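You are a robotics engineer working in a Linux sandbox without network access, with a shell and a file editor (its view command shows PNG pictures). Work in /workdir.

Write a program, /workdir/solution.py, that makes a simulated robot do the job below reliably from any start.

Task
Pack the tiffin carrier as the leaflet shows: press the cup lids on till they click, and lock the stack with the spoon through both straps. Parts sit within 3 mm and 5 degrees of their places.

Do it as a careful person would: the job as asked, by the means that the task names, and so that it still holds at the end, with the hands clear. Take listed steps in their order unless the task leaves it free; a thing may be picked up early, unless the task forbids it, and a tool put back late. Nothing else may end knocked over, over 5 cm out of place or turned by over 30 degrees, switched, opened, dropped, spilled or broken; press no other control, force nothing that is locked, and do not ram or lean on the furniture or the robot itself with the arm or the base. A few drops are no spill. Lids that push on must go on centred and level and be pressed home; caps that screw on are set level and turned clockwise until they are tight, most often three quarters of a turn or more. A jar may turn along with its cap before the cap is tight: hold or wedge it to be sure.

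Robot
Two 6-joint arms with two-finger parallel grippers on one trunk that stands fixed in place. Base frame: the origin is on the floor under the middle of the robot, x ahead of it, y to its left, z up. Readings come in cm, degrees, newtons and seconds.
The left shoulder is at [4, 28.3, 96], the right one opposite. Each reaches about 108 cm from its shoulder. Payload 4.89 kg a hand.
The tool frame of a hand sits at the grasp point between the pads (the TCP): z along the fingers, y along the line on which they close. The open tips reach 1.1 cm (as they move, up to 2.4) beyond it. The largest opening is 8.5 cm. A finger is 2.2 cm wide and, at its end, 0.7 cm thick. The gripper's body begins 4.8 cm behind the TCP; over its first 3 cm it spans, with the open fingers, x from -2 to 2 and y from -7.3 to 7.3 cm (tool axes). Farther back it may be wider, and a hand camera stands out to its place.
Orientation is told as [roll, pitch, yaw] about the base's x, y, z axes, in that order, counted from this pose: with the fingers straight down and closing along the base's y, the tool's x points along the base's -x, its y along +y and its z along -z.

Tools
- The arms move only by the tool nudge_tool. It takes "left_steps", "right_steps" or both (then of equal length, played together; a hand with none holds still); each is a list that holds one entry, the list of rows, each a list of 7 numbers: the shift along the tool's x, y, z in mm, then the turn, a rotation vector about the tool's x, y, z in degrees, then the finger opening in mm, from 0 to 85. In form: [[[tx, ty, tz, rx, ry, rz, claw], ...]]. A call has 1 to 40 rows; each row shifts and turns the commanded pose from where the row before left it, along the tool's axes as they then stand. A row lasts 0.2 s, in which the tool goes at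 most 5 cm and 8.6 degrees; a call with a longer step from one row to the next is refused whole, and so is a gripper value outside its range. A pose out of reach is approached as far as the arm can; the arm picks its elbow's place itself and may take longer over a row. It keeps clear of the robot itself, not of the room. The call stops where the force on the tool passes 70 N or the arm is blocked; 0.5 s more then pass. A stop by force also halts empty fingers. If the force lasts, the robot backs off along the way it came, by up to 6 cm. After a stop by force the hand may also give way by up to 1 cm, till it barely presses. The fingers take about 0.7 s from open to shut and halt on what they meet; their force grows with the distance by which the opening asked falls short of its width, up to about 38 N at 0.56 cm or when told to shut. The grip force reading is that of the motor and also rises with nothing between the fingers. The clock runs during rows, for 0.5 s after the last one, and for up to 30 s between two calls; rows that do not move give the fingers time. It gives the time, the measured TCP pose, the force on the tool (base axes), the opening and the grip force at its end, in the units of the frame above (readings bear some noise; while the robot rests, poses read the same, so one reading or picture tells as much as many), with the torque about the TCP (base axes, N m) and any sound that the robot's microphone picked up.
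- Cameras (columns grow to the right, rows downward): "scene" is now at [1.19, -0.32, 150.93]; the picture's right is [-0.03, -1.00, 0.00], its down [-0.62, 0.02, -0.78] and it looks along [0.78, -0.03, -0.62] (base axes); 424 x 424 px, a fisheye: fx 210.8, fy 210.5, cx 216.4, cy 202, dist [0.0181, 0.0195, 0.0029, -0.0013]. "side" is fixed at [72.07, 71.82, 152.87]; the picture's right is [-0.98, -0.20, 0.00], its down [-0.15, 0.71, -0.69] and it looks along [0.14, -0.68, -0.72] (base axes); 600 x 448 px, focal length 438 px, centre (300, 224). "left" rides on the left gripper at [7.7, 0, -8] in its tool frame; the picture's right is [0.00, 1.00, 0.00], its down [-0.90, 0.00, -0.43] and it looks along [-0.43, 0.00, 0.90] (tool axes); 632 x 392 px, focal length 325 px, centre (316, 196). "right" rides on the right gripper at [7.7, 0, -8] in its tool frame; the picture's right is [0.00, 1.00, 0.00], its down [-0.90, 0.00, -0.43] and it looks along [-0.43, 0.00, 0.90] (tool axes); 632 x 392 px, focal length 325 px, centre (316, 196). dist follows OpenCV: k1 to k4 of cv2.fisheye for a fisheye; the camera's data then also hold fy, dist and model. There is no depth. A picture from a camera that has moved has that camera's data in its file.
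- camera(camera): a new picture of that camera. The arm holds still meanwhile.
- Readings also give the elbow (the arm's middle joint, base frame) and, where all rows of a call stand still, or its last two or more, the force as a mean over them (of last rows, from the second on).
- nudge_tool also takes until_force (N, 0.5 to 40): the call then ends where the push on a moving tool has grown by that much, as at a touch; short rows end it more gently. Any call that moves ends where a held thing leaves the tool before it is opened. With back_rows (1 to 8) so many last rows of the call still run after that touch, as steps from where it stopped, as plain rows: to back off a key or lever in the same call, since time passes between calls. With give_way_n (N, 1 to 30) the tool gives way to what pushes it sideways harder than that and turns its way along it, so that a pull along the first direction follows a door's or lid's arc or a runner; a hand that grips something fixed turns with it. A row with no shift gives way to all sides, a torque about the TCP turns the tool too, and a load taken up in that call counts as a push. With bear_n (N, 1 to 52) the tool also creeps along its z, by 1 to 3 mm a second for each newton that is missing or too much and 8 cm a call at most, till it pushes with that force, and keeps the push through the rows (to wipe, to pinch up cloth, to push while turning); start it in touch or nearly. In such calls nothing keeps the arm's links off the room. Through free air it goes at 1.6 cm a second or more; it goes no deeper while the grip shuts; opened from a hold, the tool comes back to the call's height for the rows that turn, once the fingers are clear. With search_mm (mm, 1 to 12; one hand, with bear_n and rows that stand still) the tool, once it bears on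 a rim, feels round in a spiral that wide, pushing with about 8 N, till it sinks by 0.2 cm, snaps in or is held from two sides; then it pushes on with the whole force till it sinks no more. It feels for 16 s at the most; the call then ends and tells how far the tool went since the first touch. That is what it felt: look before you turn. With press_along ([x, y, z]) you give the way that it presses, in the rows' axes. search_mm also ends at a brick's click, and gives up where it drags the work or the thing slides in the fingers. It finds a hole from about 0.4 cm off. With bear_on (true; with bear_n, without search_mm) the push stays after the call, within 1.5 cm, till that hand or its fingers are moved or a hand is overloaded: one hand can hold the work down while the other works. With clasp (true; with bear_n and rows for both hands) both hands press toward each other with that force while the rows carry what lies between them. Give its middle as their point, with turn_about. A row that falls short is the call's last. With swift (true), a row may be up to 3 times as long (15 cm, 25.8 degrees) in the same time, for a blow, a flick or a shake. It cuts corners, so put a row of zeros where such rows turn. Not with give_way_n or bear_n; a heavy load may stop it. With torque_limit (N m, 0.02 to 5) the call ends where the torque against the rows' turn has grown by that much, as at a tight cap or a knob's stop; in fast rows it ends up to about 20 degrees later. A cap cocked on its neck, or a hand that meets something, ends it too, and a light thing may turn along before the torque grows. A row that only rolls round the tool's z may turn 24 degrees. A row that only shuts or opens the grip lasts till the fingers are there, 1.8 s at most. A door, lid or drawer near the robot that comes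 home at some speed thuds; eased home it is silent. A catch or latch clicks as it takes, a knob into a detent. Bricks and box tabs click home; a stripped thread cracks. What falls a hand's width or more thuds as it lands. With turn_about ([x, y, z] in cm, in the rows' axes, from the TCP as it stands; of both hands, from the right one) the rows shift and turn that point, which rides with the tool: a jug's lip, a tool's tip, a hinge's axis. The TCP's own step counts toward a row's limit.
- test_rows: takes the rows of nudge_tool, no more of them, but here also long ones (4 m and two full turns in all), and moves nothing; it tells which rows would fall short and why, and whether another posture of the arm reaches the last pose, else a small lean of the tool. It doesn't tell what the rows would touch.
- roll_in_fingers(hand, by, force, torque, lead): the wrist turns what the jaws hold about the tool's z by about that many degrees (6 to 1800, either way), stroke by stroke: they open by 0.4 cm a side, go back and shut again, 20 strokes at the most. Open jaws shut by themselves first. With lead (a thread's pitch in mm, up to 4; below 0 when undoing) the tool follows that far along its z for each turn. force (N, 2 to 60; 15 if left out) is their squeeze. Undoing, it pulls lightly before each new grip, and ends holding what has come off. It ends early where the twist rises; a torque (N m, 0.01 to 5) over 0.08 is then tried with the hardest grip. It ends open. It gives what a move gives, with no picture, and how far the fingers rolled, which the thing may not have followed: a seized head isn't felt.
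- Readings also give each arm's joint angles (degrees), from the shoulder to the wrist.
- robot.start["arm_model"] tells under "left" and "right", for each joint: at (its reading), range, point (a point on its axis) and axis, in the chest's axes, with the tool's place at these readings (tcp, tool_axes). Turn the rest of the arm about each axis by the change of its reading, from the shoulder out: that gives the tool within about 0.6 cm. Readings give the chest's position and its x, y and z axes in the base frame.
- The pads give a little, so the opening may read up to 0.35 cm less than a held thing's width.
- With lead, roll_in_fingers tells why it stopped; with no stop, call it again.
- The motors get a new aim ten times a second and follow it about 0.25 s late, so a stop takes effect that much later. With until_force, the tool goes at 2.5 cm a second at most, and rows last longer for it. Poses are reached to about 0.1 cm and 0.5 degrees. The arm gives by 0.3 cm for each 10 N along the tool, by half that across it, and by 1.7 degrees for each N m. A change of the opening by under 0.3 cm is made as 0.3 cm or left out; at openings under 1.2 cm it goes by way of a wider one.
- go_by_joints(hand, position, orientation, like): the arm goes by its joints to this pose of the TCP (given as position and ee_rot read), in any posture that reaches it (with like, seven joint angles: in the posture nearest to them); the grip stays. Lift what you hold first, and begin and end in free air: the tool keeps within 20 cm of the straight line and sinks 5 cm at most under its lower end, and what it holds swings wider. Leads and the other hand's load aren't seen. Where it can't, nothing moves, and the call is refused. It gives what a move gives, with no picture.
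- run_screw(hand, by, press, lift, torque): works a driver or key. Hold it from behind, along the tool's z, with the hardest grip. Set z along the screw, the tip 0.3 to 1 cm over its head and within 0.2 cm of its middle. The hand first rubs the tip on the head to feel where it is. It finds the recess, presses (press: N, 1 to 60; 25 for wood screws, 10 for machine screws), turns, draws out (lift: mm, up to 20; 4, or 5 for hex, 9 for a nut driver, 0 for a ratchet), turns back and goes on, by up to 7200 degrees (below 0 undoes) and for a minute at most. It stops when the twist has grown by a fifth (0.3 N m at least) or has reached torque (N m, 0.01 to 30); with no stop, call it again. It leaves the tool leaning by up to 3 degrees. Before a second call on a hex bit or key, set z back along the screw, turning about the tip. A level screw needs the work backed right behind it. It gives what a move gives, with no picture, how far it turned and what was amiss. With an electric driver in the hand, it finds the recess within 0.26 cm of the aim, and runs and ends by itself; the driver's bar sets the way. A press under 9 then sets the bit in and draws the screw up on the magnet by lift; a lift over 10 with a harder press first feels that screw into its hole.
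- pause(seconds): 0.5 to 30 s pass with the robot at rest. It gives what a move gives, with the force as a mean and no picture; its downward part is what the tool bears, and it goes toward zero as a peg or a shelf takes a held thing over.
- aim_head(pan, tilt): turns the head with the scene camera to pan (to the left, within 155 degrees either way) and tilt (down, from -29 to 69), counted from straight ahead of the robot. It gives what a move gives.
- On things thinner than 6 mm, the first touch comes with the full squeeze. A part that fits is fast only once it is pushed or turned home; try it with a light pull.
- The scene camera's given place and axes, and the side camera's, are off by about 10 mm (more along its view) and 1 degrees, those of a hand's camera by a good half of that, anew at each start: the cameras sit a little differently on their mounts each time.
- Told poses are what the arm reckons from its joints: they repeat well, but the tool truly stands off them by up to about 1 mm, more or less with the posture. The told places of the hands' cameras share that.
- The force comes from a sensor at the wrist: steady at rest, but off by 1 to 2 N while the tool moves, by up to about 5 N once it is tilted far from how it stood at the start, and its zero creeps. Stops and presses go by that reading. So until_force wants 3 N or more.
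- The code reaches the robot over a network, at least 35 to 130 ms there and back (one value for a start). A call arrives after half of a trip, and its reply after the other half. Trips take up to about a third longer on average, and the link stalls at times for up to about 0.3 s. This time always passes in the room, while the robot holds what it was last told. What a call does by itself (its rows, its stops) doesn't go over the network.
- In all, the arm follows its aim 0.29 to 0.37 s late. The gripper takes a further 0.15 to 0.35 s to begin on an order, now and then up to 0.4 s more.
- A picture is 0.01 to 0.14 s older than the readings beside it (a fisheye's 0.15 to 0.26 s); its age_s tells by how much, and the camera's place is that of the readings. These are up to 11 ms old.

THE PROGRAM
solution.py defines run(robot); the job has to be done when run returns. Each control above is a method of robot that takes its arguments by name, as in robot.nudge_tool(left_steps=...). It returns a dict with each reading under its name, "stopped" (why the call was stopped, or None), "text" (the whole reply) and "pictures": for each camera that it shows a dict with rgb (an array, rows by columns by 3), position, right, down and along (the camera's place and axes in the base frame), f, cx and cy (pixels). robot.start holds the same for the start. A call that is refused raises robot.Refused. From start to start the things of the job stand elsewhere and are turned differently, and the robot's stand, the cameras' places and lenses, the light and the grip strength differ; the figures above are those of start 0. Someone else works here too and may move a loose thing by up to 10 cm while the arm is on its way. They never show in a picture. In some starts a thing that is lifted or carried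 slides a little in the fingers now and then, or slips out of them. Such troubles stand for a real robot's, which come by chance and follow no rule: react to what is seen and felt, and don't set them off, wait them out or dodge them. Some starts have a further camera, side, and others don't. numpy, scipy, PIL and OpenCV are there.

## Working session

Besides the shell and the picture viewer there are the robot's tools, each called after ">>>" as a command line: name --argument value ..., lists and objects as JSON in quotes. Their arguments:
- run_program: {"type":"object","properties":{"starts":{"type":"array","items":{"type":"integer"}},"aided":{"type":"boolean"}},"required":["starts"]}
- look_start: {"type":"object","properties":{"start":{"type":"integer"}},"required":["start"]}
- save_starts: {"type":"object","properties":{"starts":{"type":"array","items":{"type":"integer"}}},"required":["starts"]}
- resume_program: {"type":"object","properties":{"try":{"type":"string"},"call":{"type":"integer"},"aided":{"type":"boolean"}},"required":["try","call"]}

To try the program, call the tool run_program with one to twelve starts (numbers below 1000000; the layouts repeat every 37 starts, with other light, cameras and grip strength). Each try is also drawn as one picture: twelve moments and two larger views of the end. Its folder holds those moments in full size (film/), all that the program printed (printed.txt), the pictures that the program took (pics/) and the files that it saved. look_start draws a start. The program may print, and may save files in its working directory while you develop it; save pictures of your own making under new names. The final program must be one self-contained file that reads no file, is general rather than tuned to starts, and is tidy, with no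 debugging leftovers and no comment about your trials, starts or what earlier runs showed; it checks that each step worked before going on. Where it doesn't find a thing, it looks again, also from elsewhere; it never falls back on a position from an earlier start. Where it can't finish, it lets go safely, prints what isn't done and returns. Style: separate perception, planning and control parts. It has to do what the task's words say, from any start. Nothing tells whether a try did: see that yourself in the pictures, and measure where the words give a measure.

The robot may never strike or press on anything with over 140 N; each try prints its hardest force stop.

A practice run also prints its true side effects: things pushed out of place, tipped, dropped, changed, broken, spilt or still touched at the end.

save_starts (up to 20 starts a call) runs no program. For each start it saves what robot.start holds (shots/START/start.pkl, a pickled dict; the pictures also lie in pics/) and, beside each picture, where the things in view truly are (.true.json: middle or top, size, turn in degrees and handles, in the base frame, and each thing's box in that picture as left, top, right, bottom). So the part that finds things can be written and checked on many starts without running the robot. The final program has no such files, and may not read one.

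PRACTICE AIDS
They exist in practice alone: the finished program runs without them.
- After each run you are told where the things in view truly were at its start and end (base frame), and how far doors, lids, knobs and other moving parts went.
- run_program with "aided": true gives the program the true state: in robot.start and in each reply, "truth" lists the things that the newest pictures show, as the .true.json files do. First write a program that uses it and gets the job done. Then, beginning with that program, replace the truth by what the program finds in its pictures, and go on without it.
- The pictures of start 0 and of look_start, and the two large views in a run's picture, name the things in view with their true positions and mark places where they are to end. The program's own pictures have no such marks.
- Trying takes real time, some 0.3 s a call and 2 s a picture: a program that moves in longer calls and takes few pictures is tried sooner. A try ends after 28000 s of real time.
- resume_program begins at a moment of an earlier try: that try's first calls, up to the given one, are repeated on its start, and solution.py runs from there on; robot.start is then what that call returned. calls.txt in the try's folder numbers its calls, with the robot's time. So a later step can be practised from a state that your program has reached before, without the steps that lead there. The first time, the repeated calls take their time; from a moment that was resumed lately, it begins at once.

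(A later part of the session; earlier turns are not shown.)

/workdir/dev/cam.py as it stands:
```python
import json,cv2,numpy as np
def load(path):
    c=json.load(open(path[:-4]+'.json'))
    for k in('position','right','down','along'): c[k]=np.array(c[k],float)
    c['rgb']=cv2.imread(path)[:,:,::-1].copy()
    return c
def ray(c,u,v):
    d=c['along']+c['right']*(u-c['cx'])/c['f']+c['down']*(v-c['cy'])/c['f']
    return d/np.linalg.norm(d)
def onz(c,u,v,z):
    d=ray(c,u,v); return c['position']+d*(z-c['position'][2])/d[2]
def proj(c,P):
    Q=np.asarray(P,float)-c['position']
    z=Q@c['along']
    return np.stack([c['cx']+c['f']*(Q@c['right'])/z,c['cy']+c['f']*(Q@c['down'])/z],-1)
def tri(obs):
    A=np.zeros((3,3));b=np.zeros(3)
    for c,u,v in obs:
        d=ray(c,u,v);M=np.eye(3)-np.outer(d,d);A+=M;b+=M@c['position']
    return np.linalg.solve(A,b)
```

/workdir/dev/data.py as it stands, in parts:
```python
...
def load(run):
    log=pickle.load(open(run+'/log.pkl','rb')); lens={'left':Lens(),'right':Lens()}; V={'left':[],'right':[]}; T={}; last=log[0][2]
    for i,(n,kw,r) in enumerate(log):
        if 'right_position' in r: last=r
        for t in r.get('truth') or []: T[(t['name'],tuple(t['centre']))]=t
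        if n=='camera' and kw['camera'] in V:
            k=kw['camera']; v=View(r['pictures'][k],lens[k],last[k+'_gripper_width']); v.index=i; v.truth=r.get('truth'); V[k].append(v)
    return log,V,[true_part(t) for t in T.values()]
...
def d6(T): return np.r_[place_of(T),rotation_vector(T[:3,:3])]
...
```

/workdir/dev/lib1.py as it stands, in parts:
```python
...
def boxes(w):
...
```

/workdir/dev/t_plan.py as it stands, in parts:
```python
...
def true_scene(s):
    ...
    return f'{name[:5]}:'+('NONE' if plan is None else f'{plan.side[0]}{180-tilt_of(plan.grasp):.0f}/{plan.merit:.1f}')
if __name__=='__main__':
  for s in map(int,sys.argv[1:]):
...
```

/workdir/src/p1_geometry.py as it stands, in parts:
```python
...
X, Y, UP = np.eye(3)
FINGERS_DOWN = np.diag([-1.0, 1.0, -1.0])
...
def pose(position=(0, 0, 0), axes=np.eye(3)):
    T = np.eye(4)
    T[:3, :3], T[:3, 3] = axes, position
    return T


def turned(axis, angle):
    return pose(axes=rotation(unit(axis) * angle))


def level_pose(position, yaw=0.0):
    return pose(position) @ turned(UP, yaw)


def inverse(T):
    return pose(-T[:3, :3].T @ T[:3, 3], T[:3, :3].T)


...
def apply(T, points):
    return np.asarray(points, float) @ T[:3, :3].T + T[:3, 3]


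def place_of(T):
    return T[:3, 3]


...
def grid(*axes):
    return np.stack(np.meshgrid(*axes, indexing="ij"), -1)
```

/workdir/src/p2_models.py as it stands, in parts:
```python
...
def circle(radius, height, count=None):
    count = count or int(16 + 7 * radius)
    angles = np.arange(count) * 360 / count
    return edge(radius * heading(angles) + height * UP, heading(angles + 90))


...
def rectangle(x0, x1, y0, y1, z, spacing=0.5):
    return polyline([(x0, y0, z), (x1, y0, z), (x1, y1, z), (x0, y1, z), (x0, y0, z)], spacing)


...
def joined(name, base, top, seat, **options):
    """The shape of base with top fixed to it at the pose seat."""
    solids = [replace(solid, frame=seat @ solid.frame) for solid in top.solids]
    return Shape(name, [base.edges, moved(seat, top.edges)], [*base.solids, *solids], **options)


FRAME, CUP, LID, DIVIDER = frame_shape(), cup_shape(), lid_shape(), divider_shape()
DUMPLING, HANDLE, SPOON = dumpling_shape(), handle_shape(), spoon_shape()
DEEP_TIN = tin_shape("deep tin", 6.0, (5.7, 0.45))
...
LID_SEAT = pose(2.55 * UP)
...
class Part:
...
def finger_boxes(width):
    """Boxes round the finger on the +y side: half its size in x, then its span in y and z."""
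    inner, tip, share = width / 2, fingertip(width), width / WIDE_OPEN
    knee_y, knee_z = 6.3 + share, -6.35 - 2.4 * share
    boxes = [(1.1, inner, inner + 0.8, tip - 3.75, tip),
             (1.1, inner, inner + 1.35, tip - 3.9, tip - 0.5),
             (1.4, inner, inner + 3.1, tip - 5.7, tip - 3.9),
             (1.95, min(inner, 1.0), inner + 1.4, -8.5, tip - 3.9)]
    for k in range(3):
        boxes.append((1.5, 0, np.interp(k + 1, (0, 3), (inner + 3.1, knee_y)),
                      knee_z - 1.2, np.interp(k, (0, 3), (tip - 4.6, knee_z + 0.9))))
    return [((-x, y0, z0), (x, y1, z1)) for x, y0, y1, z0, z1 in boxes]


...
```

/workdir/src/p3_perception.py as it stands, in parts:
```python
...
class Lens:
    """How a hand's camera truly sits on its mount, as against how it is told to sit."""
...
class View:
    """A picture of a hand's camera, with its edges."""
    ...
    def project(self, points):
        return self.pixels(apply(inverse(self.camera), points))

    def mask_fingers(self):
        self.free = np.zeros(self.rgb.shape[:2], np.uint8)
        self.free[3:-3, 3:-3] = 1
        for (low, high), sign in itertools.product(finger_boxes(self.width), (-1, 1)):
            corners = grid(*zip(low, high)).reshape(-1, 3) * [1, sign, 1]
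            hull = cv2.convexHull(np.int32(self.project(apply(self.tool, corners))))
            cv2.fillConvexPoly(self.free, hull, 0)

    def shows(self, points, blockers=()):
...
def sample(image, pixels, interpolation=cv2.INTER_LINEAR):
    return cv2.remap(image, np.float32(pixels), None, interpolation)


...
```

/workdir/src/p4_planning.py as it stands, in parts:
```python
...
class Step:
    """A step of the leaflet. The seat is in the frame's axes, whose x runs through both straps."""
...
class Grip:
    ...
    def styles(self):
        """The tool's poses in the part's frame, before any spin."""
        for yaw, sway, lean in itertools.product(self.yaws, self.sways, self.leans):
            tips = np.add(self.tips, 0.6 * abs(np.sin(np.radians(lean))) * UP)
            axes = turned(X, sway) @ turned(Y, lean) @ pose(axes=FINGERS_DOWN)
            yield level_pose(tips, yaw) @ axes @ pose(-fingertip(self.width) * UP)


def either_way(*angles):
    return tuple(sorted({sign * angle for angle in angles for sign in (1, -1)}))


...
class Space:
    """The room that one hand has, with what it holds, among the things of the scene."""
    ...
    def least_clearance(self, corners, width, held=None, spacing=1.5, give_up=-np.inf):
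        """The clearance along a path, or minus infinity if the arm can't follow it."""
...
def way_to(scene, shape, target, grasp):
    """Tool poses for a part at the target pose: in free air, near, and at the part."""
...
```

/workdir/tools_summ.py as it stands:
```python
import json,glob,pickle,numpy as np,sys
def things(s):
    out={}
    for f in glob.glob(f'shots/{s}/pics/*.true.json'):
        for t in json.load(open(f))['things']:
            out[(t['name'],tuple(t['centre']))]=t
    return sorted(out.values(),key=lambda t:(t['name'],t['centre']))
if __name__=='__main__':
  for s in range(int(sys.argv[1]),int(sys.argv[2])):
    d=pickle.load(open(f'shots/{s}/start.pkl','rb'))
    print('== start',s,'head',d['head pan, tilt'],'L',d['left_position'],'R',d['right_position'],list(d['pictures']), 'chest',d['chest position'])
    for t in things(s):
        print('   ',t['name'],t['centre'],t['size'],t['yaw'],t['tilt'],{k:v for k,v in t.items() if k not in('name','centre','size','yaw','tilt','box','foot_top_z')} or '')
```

```bash
cd /workdir; cat dev/t_hand.py dev/t_hand2.py | head -50; ls pics | head -50; for r in 004_start0 005_start6 006_start6 007_start6; do ls runs/$r/pics | grep png | tr '\n' ' '; echo; done
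```

```text
import sys; sys.path.insert(0,'dev')
from lib1 import *
def boxes(w):
    h,t=w/2,tip(w); s=w/8.5
    knee=(6.3+1.0*s, -6.35-2.4*s)
    both=[(1.1,h,h+.8,t-3.75,t),(1.1,h,h+1.35,t-3.9,t-.5),(1.4,h,h+3.1,t-5.7,t-3.9),(1.95,0 if w<1 else min(h,1.),h+1.4,-8.5,t-3.9)]
    for k in(1,2,3):
        a,b=(k-1)/3,k/3
        both.append((1.5,0,h+3.1+(knee[0]-h-3.1)*b,knee[1]-1.2,t-4.6+(knee[1]+.9-t+4.6)*a))
    B=[(-x,x,*sorted((sg*y0,sg*y1)),z0,z1) for x,y0,y1,z0,z1 in both for sg in(1,-1)]
    B+=[(-3,3,-3.8,3.8,-10,-5.2),(-3.8,3.8,-2.2,2.2,-22,-9),(-2.2,2.2,-3.8,3.8,-22,-9),(-3.1,3.1,-3.1,3.1,-22,-9),(6.6,9.5,-1.5,1.5,-12,-8.8),(3,7,-1.,1.,-13.2,-10.5),(-5.5,-3,-1.65,1.65,-12.5,-8.6)]
    B=np.array(B); return B[:,0::2],B[:,1::2]
def gap(T,w,P):
    lo,hi=boxes(w); Q=(P-T[:3,3])@T[:3,:3]
    d=np.maximum(lo[:,None]-Q,Q-hi[:,None]); g=np.linalg.norm(np.maximum(d,0),axis=2)+np.minimum(d.max(2),0)
    return round(g.min(),2),int(g.min(1).argmin())
S=np.array([[71.9+y,-3.15+sx*x,z] for sx in(1,-1) for x in(6.25,6.55) for z in np.arange(74,92.6,.25) for y in np.linspace(-1,1,5)*(1 if z<91.9 else .55)])
print(gap(tool([74.71,-3.28,86.08],-.1,-9.7),1.41,S))
print(gap(tool([74.88,-2.73,82.2],-70,-10),1.41,S))
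print(gap(tool([70.88,-1.22,85.21],99.5,-11.8),1.41,S))
print('free',[gap(tool([74.89,-3.17,z],0,0),5.4,S) for z in(79,82,85)], gap(tool([70.67,-.93,78.79],-60,13),5.4,S))
a=np.radians(np.arange(0,360,2)); Rm=np.c_[71.9+5.75*np.cos(a),-3.2+5.75*np.sin(a),80.4+0*a]
print('rim',gap(tool([74.89,-3.17,78.92],0,0),5.44,Rm),gap(tool([70.67,-.93,78.79],-60,13),5.4,Rm))
exec(open('dev/t_hand.py').read().split('S=np')[0])
from cam import *
import itertools
ims=[]
for f,T,w in(('runs/011_start6/pics/119_left.png',tool([59.62,-10.12,103.41],0,-10.1),1.41),):
    pass
import json
for n in('041_left','045_left','049_left','052_left','055_left','058_left'):
    ims.append(cv2.imread(f'runs/007_start6/pics/{n}.png'))
cv2.imwrite('pics/m1.png',np.vstack([np.hstack(ims[:3]),np.hstack(ims[3:])]))
b.png
leaf_003_right.png
leaf_006_right.png
leaf_008_right.png
leaf_010_right.png
leaf_012_right.png
leaf_014_right.png
leaf_017_right.png
leaf_019_right.png
leaf_025_left.png
leaf_027_left.png
leaf_030_left.png
leaf_032_left.png
leaf_034_left.png
leaf_037_left.png
m1.png
m2.png
scenes.png
sides.png
t119.png
t121.png
000_left.png 000_right.png 000_scene.png 000_side.png 002_right.png 004_right.png 007_right.png 009_right.png 012_right.png 014_right.png 016_right.png 019_right.png 021_right.png 023_right.png 026_right.png 029_left.png 032_left.png 034_left.png 
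000_left.png 000_right.png 000_scene.png 000_side.png 002_right.png 004_right.png 
000_left.png 000_right.png 000_scene.png 000_side.png 003_right.png 006_right.png 008_right.png 010_right.png 012_right.png 014_right.png 017_right.png 019_right.png 025_left.png 027_left.png 030_left.png 032_left.png 034_left.png 037_left.png 
000_left.png 000_right.png 000_scene.png 000_side.png 002_right.png 004_right.png 006_right.png 008_right.png 012_right.png 014_right.png 016_right.png 018_right.png 028_right.png 032_right.png 037_right.png 041_left.png 043_left.png 045_left.png 046_right.png 049_left.png 050_right.png 052_left.png 053_right.png 055_left.png 058_left.png 
```

```bash
cd /workdir; cat > /tmp/h.py <<'E'
exec(open('/workdir/dev/data.py').read())
log=pickle.load(open('runs/007_start6/log.pkl','rb')); last=log[0][2]; ims=[]
for i,(n,kw,r) in enumerate(log):
    if 'right_position' in r: last=r
    if n=='camera' and kw['camera']=='left':
        v=View(r['pictures']['left'],Lens(),8.5)
        T=pose(last['right_position'],Rotation.from_euler('xyz',last['right_ee_rot'],degrees=True).as_matrix()@FINGERS_DOWN); w=last['right_gripper_width']
        eye=apply(inverse(T),place_of(v.camera)); print(i,w,eye, d6(inverse(v.tool)@pose(last['left_position'],Rotation.from_euler('xyz',last['left_ee_rot'],degrees=True).as_matrix()@FINGERS_DOWN)))
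        if abs(eye[0])>abs(eye[1])*1.5:
            x=np.sign(eye[0])*1.2
            cells=grid([x],np.arange(-9,9,.04),np.arange(-11,4,.04))[0]; im=sample(v.rgb,v.project(apply(T,cells))).transpose(1,0,2)
            im=np.uint8(np.clip(im/255*1.6,0,1)**.6*255)[:,:,::-1].copy()
            for lo,hi in finger_boxes(w): cv2.rectangle(im,(int((lo[1]+9)/.04),int((lo[2]+11)/.04)),(int((hi[1]+9)/.04),int((hi[2]+11)/.04)),(0,255,0))
            ims.append(im)
cv2.imwrite('pics/m1.png',np.hstack(ims[:4]))
E
python3 /tmp/h.py
```

```text
36 8.53 [-0.15 36.5  -4.43] [-0.02 -0.09 -0.05 -0.07  0.07  0.05]
38 8.53 [-36.5   -0.04  -4.46] [-0.01 -0.06 -0.05 -0.11 -0.06 -0.  ]
40 5.04 [-36.5    0.03  -4.46] [-0.01 -0.06 -0.05 -0.11 -0.06 -0.  ]
43 2.04 [-36.5    0.03  -4.47] [-0.01 -0.06 -0.05 -0.11 -0.06 -0.  ]
46 0.0 [-36.5    0.03  -4.46] [-0.01 -0.06 -0.05 -0.11 -0.06 -0.  ]
49 0.0 [-0.26 36.51 -4.42] [-0.01 -0.06 -0.05 -0.11 -0.06 -0.  ]
51 0.0 [36.51  0.12 -4.49] [-0.01 -0.06 -0.05 -0.11 -0.06 -0.  ]
```

View /workdir/pics/m1.png

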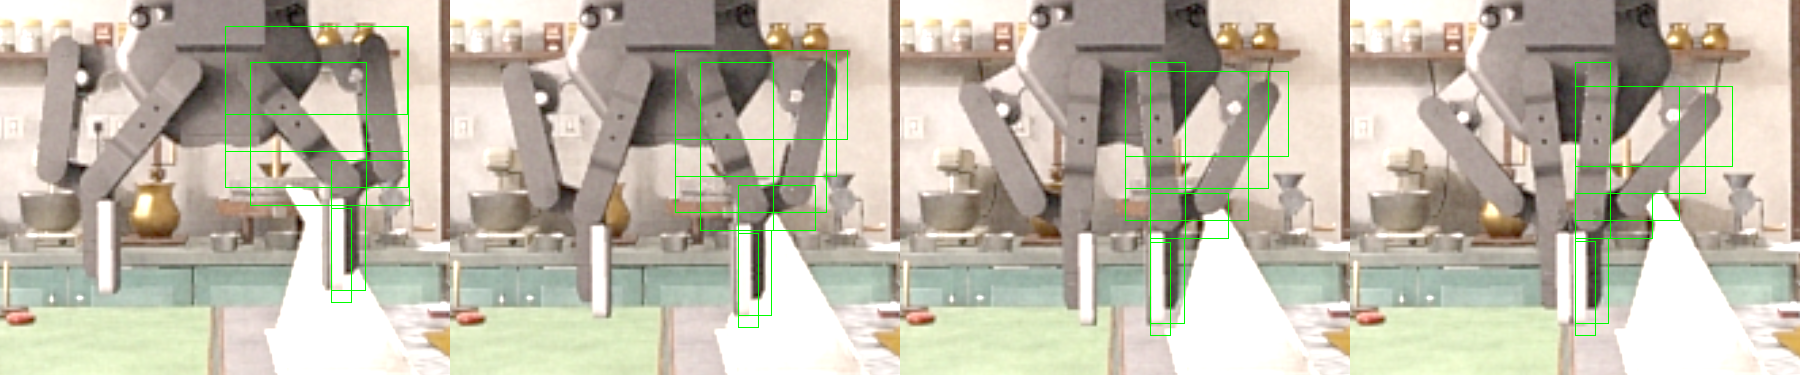

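```bash
cd /workdir; cat > /tmp/h.py <<'E'
exec(open('/workdir/dev/data.py').read())
np.set_printoptions(precision=3)
def rd(r,k): return pose(r[k+'_position'],Rotation.from_euler('xyz',r[k+'_ee_rot'],degrees=True).as_matrix()@FINGERS_DOWN)
for s in range(6):
    d=pickle.load(open(f'shots/{s}/start.pkl','rb'))
    print(s,*[d6(inverse(View(d['pictures'][k],Lens(),8.5).tool)@rd(d,k)) for k in('left','right')])
p=d['pictures']['right']; print({k:v for k,v in p.items() if k!='rgb'})
for run in ['runs/013_start6','runs/014_start6','runs/018_start4']:
  log=pickle.load(open(run+'/log.pkl','rb')); last=log[0][2]; E={'left':[],'right':[]}
  for i,(n,kw,r) in enumerate(log):
    if 'right_position' in r: last=r
    if n=='camera' and kw['camera'] in E:
        k=kw['camera']; E[k].append(d6(inverse(View(r['pictures'][k],Lens(),8.5).tool)@rd(last,k)))
  for k in E:
    if E[k]: print(run,k,len(E[k]),np.mean(E[k],0),np.std(E[k],0))
E
python3 /tmp/h.py
```

```text
0 [-0.141  0.013 -0.021 -0.034 -0.082 -0.014] [ 0.026  0.032 -0.084  0.014 -0.031  0.046]
1 [-0.091 -0.039 -0.011 -0.046 -0.005 -0.032] [ 0.019  0.061 -0.051 -0.113  0.021 -0.043]
2 [ 0.067  0.008 -0.023 -0.035 -0.095 -0.098] [-0.043 -0.004 -0.063 -0.035 -0.095 -0.086]
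3 [ 0.093 -0.048  0.032  0.046  0.09   0.01 ] [-0.013 -0.033 -0.033  0.05   0.051  0.045]
4 [ 0.07   0.097 -0.001 -0.077  0.072 -0.021] [ 0.047 -0.009 -0.073 -0.01  -0.025 -0.018]
5 [ 0.098 -0.04  -0.003 -0.002  0.052  0.056] [-0.019 -0.017 -0.009 -0.058  0.008  0.041]
{'position': array([ 43.66, -34.81, 109.05]), 'right': array([-0.001,  1.   , -0.001]), 'down': array([0.903, 0.001, 0.43 ]), 'along': array([ 0.43 , -0.001, -0.903]), 'f': 325.3, 'cx': 316.0, 'cy': 196.0, 'age_s': 0.016}
runs/013_start6 left 6 [-0.001  0.079  0.004  0.049 -0.002 -0.069] [0.05  0.027 0.022 0.034 0.041 0.044]
runs/013_start6 right 10 [ 0.026  0.02  -0.102 -0.019  0.015 -0.07 ] [0.034 0.037 0.03  0.027 0.04  0.033]
runs/014_start6 left 8 [-0.015  0.085 -0.009  0.054  0.021 -0.072] [0.017 0.012 0.032 0.014 0.035 0.036]
runs/014_start6 right 29 [ 0.03  -0.01  -0.085  0.008  0.022 -0.065] [0.055 0.042 0.024 0.047 0.073 0.045]
runs/018_start4 left 9 [ 0.02   0.019 -0.035  0.015  0.038  0.051] [0.098 0.09  0.062 0.05  0.066 0.058]
runs/018_start4 right 8 [-0.001 -0.013 -0.061 -0.012  0.002 -0.008] [0.04  0.031 0.034 0.065 0.041 0.042]
```

```bash
cd /workdir; cat > /tmp/h.py <<'E'
exec(open('/workdir/dev/data.py').read())
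np.set_printoptions(precision=3)
def rd(r,k): return pose(r[k+'_position'],Rotation.from_euler('xyz',r[k+'_ee_rot'],degrees=True).as_matrix()@FINGERS_DOWN)
for run in ['runs/013_start6','runs/014_start6','runs/018_start4','runs/018_start5','runs/017_start0']:
  log=pickle.load(open(run+'/log.pkl','rb')); last=log[0][2]; E={'left':[],'right':[]}
  for i,(n,kw,r) in enumerate(log):
    if 'right_position' in r: last=r
    if n=='camera' and kw['camera'] in E:
        k=kw['camera']; E[k].append(place_of(rd(last,k))-place_of(View(r['pictures'][k],Lens(),8.5).tool))
  for k in E:
    d=log[0][2]; s0=place_of(rd(d,k))-place_of(View(d['pictures'][k],Lens(),8.5).tool) if k in d['pictures'] else None
    if E[k]: print(run,k,len(E[k]),s0,np.mean(E[k],0),np.std(E[k],0))
E
python3 /tmp/h.py
```

```text
runs/013_start6 left 6 None [-0.092  0.023 -0.002] [0.016 0.014 0.024]
runs/013_start6 right 10 None [ 0.022 -0.065  0.084] [0.032 0.037 0.028]
runs/014_start6 left 8 None [-0.085  0.015  0.009] [0.012 0.017 0.032]
runs/014_start6 right 29 None [ 0.007 -0.065  0.077] [0.025 0.043 0.027]
runs/018_start4 left 9 [-0.07   0.097  0.   ] [-0.049  0.123  0.032] [0.019 0.034 0.058]
runs/018_start4 right 8 [-0.047 -0.009  0.073] [-0.023 -0.036  0.061] [0.015 0.025 0.034]
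runs/018_start5 left 9 [-0.097 -0.041  0.003] [-0.102 -0.029  0.004] [0.029 0.021 0.026]
runs/018_start5 right 8 [ 0.019 -0.017  0.009] [ 0.024 -0.038  0.059] [0.019 0.013 0.036]
runs/017_start0 left 8 [0.141 0.013 0.021] [0.116 0.    0.009] [0.02  0.03  0.059]
runs/017_start0 right 8 [-0.026  0.032  0.084] [-0.041  0.043  0.076] [0.028 0.031 0.034]
```

```bash
cd /workdir; python3 - <<'E'
s=open('src/p2_models.py').read()
s=s.replace("(1.4, inner, inner + 3.1, tip - 5.7, tip - 3.9),","(1.4, inner, inner + 3.1, tip - 5.7, tip - 4.35),")
s=s.replace("(1.95, min(inner, 1.0), inner + 1.4, -8.5, tip - 3.9)]","(1.9, min(inner, 1.0), inner + 1.35, -8.5, tip - 3.9)]")
open('src/p2_models.py','w').write(s)
E
cat > /tmp/c.py <<'E'
exec(open('/workdir/dev/t_plan.py').read().split("if __name__")[0])
sc=true_scene(6); sc.loose=[]; sc.stack=Part(joined('s',FRAME,DEEP_TIN,FIRST_TIN.seat),level_pose([72,-3,74],-90))
def table(shape,steps_,hs,rel):
  for h in hs:
    for st in steps_:
        o=[]
        sp=Space(sc,'right')
        for lean in (0,8,14,20,26,32):
            g=replace(GRIPS[shape],tips=(0,0,h),leans=either_way(lean)); best=(-9,0)
            for style in g.styles():
                for spin in range(0,360,10):
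                    best=max(best,(sp.least_clearance(way_to(sc,shape,sc.stack.pose@st.seat,turned(UP,spin)@style),rel,give_up=best[0]),spin))
            o.append(f'{lean}:{best[0]:.2f}@{best[1]}')
        print(shape.name,h,st.name,*o)
for st in CUPS[:1]: sc.packed[st]=Part(CUP,sc.stack.pose@st.seat)
table(CUP,CUPS[1:2],(1.6,1.8,2.0),5.4); sc.packed={}; table(CUP,CUPS[:1],(1.6,1.8,2.0),5.4)
for st in CUPS: sc.packed[st]=Part(CUP,sc.stack.pose@st.seat)
table(LID,[Step('lid',LID,c.seat@LID_SEAT) for c in CUPS[:2]],(1.05,),2.2)
sc.stack.shape=joined('s',sc.stack.shape,DEEP_TIN,SECOND_TIN.seat); sc.packed={0:Part(DIVIDER,sc.stack.pose@SNACKS[0].seat)}
table(DUMPLING,SNACKS[1::2],(.95,1.2,1.4),4.6)
E
python3 /tmp/c.py
```

```text
cup 1.6 red relish 0:-0.40@10 8:0.19@30 14:0.20@30 20:0.02@220 26:-0.39@220 32:-0.47@270
cup 1.8 red relish 0:-0.40@10 8:0.19@210 14:0.20@30 20:-0.03@40 26:-0.31@220 32:-0.41@280
cup 2.0 red relish 0:-0.40@310 8:0.17@210 14:0.20@30 20:-0.03@40 26:-0.22@220 32:-0.39@280
cup 1.6 green relish 0:0.05@90 8:-0.19@90 14:-0.42@190 20:-0.66@190 26:-0.69@90 32:-0.69@90
cup 1.8 green relish 0:0.05@90 8:-0.16@90 14:-0.37@190 20:-0.65@10 26:-0.69@90 32:-0.69@90
cup 2.0 green relish 0:0.05@90 8:-0.16@270 14:-0.34@190 20:-0.65@10 26:-0.69@90 32:-0.69@90
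lid 1.05 lid 0:0.60@90 8:0.56@90 14:0.18@240 20:-0.31@90 26:-0.31@90 32:-0.31@90
lid 1.05 lid 0:-0.38@10 8:0.56@20 14:0.52@30 20:0.46@40 26:0.16@310 32:0.08@130
dumpling 0.95 dumpling 1 0:-0.49@200 8:-0.06@210 14:-0.07@30 20:-0.16@210 26:-0.27@210 32:-0.56@220
dumpling 0.95 dumpling 3 0:-0.38@90 8:-0.29@260 14:-0.42@250 20:-0.49@60 26:-0.78@240 32:-0.83@270
dumpling 1.2 dumpling 1 0:-0.34@190 8:0.03@30 14:0.02@210 20:-0.07@210 26:-0.16@210 32:-0.45@220
dumpling 1.2 dumpling 3 0:-0.27@270 8:-0.24@110 14:-0.21@250 20:-0.30@240 26:-0.69@90 32:-0.66@90
dumpling 1.4 dumpling 1 0:-0.34@190 8:0.02@210 14:0.06@210 20:-0.00@210 26:-0.07@210 32:-0.41@40
dumpling 1.4 dumpling 3 0:-0.09@270 8:-0.26@110 14:-0.14@70 20:-0.30@240 26:-0.63@10 32:-0.64@90
```

```bash
cd /workdir; cat > /tmp/h.py <<'E'
exec(open('/workdir/dev/data.py').read())
log=pickle.load(open('runs/007_start6/log.pkl','rb')); last=log[0][2]; ims=[]
S=.02
for i,(n,kw,r) in enumerate(log):
    if 'right_position' in r: last=r
    if n=='camera' and kw['camera']=='left' and i in(36,40,49):
        v=View(r['pictures']['left'],Lens(),8.5)
        T=pose(last['right_position'],Rotation.from_euler('xyz',last['right_ee_rot'],degrees=True).as_matrix()@FINGERS_DOWN); w=last['right_gripper_width']
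        if i==40: cells=grid([-1.1],np.arange(-8,8,S),np.arange(-9,3,S))[0]
        else: cells=grid(np.arange(-4,4,S),[w/2+1.3],np.arange(-9,3,S))[:,0]
        im=sample(v.rgb,v.project(apply(T,cells)),cv2.INTER_CUBIC).transpose(1,0,2)
        im=np.uint8(np.clip(im/255*1.3,0,1)**.5*255)[:,:,::-1].copy()
        for a in range(0,im.shape[1],50):
            for b in range(0,600,50): cv2.circle(im,(a,b),1,(0,0,255),-1)
        ims.append(im)
cv2.imwrite('pics/m1.png',np.hstack(ims))
E
python3 /tmp/h.py
```

```text
(no output)
```

View /workdir/pics/m1.png

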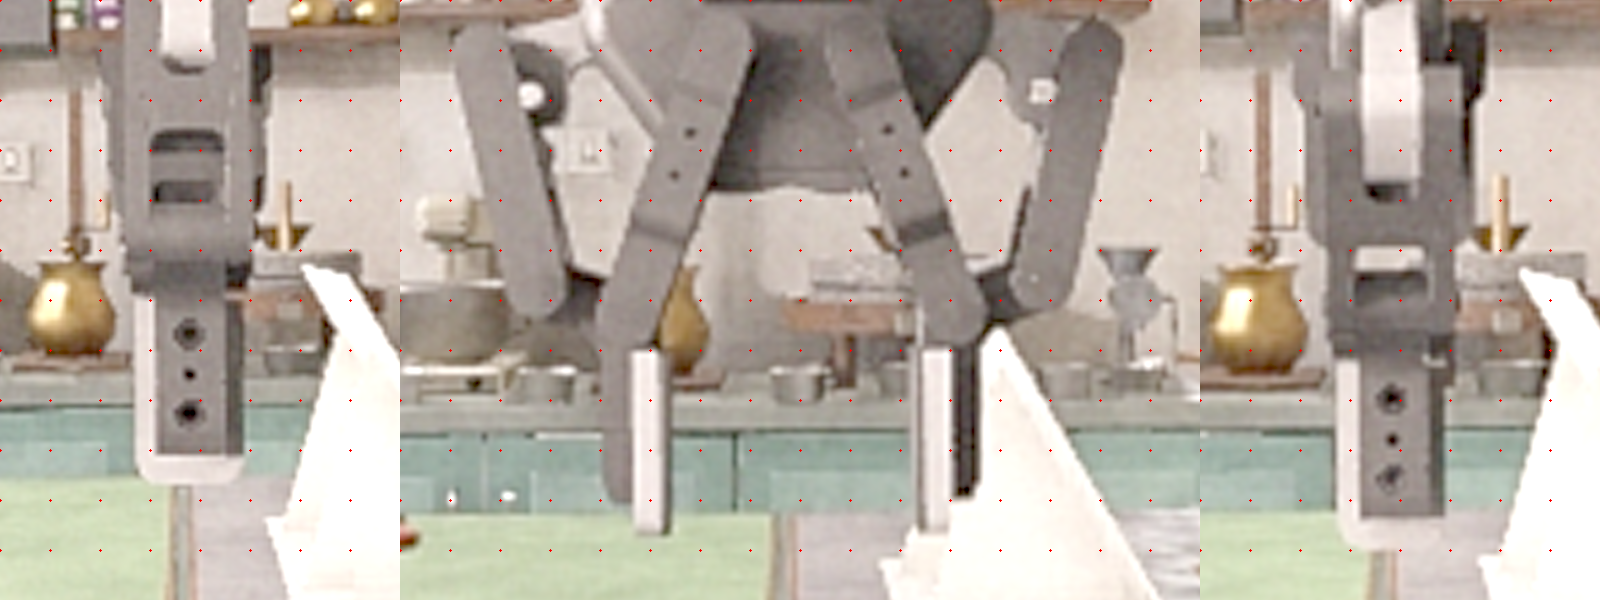

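```bash
cd /workdir; python3 - <<'E'
s=open('src/p2_models.py').read()
a=s.index('    boxes = [(1.1, inner, inner + 0.8'); b=s.index('    return [((-x, y0, z0)')
s=s[:a]+'''    boxes = [(half, inner, inner + thickness, tip - far, tip - near) for half, thickness, near, far in (
        (1.1, 0.73, 0, 3.8), (0.7, 1.28, 0.65, 4.6), (1.25, 1.05, 3.82, 5.8), (1.25, 1.33, 4.1, 5.8),
        (1.2, 2.85, 4.4, 5.8), (1.2, 3.1, 4.7, 5.8))]
    boxes += [(1.6, 0, max(inner + 0.9, 1.6), -8.5, tip - 5.7), (1.95, 0, max(inner, 2.0), -8.5, -5.2)]
    for k in range(3):
        boxes.append((1.25 + 0.05 * k, 0, np.interp(k + 1, (0, 3), (inner + 3.1, knee_y)),
                      knee_z - 1.2, np.interp(k, (0, 3), (tip - 4.9, knee_z + 0.9))))
'''+s[b:]
open('src/p2_models.py','w').write(s)
s=open('src/p3_perception.py').read()
s=s.replace('''        self.free = np.zeros(self.rgb.shape[:2], np.uint8)
        self.free[3:-3, 3:-3] = 1
''','''        free = np.ones(self.rgb.shape[:2], np.uint8)
''').replace('''            cv2.fillConvexPoly(self.free, hull, 0)
''','''            cv2.fillConvexPoly(free, hull, 0)
        self.free = cv2.erode(free, np.ones((7, 7), np.uint8), borderValue=0)
''')
open('src/p3_perception.py','w').write(s)
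E
cat > /tmp/c.py <<'E'
exec(open('/workdir/dev/t_plan.py').read().split("if __name__")[0])
sc=true_scene(6); sc.loose=[]; sc.stack=Part(joined('s',FRAME,DEEP_TIN,FIRST_TIN.seat),level_pose([72,-3,74],-90))
def table(shape,steps_,hs,rel,leans=(0,4,8,12,16)):
  for h in hs:
    for st in steps_:
        o=[]
        sp=Space(sc,'right')
        for lean in leans:
            g=replace(GRIPS[shape],tips=(0,0,h),leans=either_way(lean)); best=(-9,0)
            for style in g.styles():
                for spin in range(0,360,10):
                    best=max(best,(sp.least_clearance(way_to(sc,shape,sc.stack.pose@st.seat,turned(UP,spin)@style),rel,give_up=best[0]),spin))
            o.append(f'{lean}:{best[0]:.2f}@{best[1]}')
        print(shape.name,h,st.name,*o)
for st in CUPS[:1]: sc.packed[st]=Part(CUP,sc.stack.pose@st.seat)
table(CUP,CUPS[1:2],(1.6,1.9),5.2); sc.packed={}; table(CUP,CUPS[:1],(1.6,1.9),5.2)
for st in CUPS: sc.packed[st]=Part(CUP,sc.stack.pose@st.seat)
table(LID,[Step('lid',LID,c.seat@LID_SEAT) for c in CUPS[:2]],(1.05,),2.2)
sc.stack.shape=joined('s',sc.stack.shape,DEEP_TIN,SECOND_TIN.seat); sc.packed={0:Part(DIVIDER,sc.stack.pose@SNACKS[0].seat)}
table(DUMPLING,SNACKS[1::2],(.95,1.2,1.4),4.4)
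E
python3 /tmp/c.py
```

```text
cup 1.6 red relish 0:-0.38@10 4:0.01@20 8:0.19@20 12:0.45@210 16:0.48@30
cup 1.9 red relish 0:-0.38@10 4:0.01@20 8:0.21@20 12:0.46@210 16:0.53@30
cup 1.6 green relish 0:0.24@90 4:0.08@90 8:-0.09@250 12:-0.09@250 16:-0.20@120
cup 1.9 green relish 0:0.39@270 4:0.22@90 8:0.07@90 12:-0.09@250 16:-0.20@120
lid 1.05 lid 0:0.62@90 4:0.60@90 8:0.56@90 12:0.26@250 16:0.10@200
lid 1.05 lid 0:-0.38@10 4:0.16@10 8:0.56@20 12:0.52@170 16:0.50@30
dumpling 0.95 dumpling 1 0:-0.23@190 4:-0.15@200 8:0.02@210 12:0.09@210 16:0.12@210
dumpling 0.95 dumpling 3 0:-0.07@270 4:-0.03@270 8:-0.22@70 12:-0.26@260 16:-0.29@110
dumpling 1.2 dumpling 1 0:-0.23@190 4:-0.07@190 8:0.04@210 12:0.28@30 16:0.27@30
dumpling 1.2 dumpling 3 0:0.09@90 4:0.19@90 8:-0.13@240 12:-0.13@240 16:-0.15@60
dumpling 1.4 dumpling 1 0:-0.18@10 4:-0.04@190 8:0.02@210 12:0.29@30 16:0.28@30
dumpling 1.4 dumpling 3 0:0.18@270 4:0.20@90 8:-0.08@90 12:-0.12@70 16:-0.13@240
```

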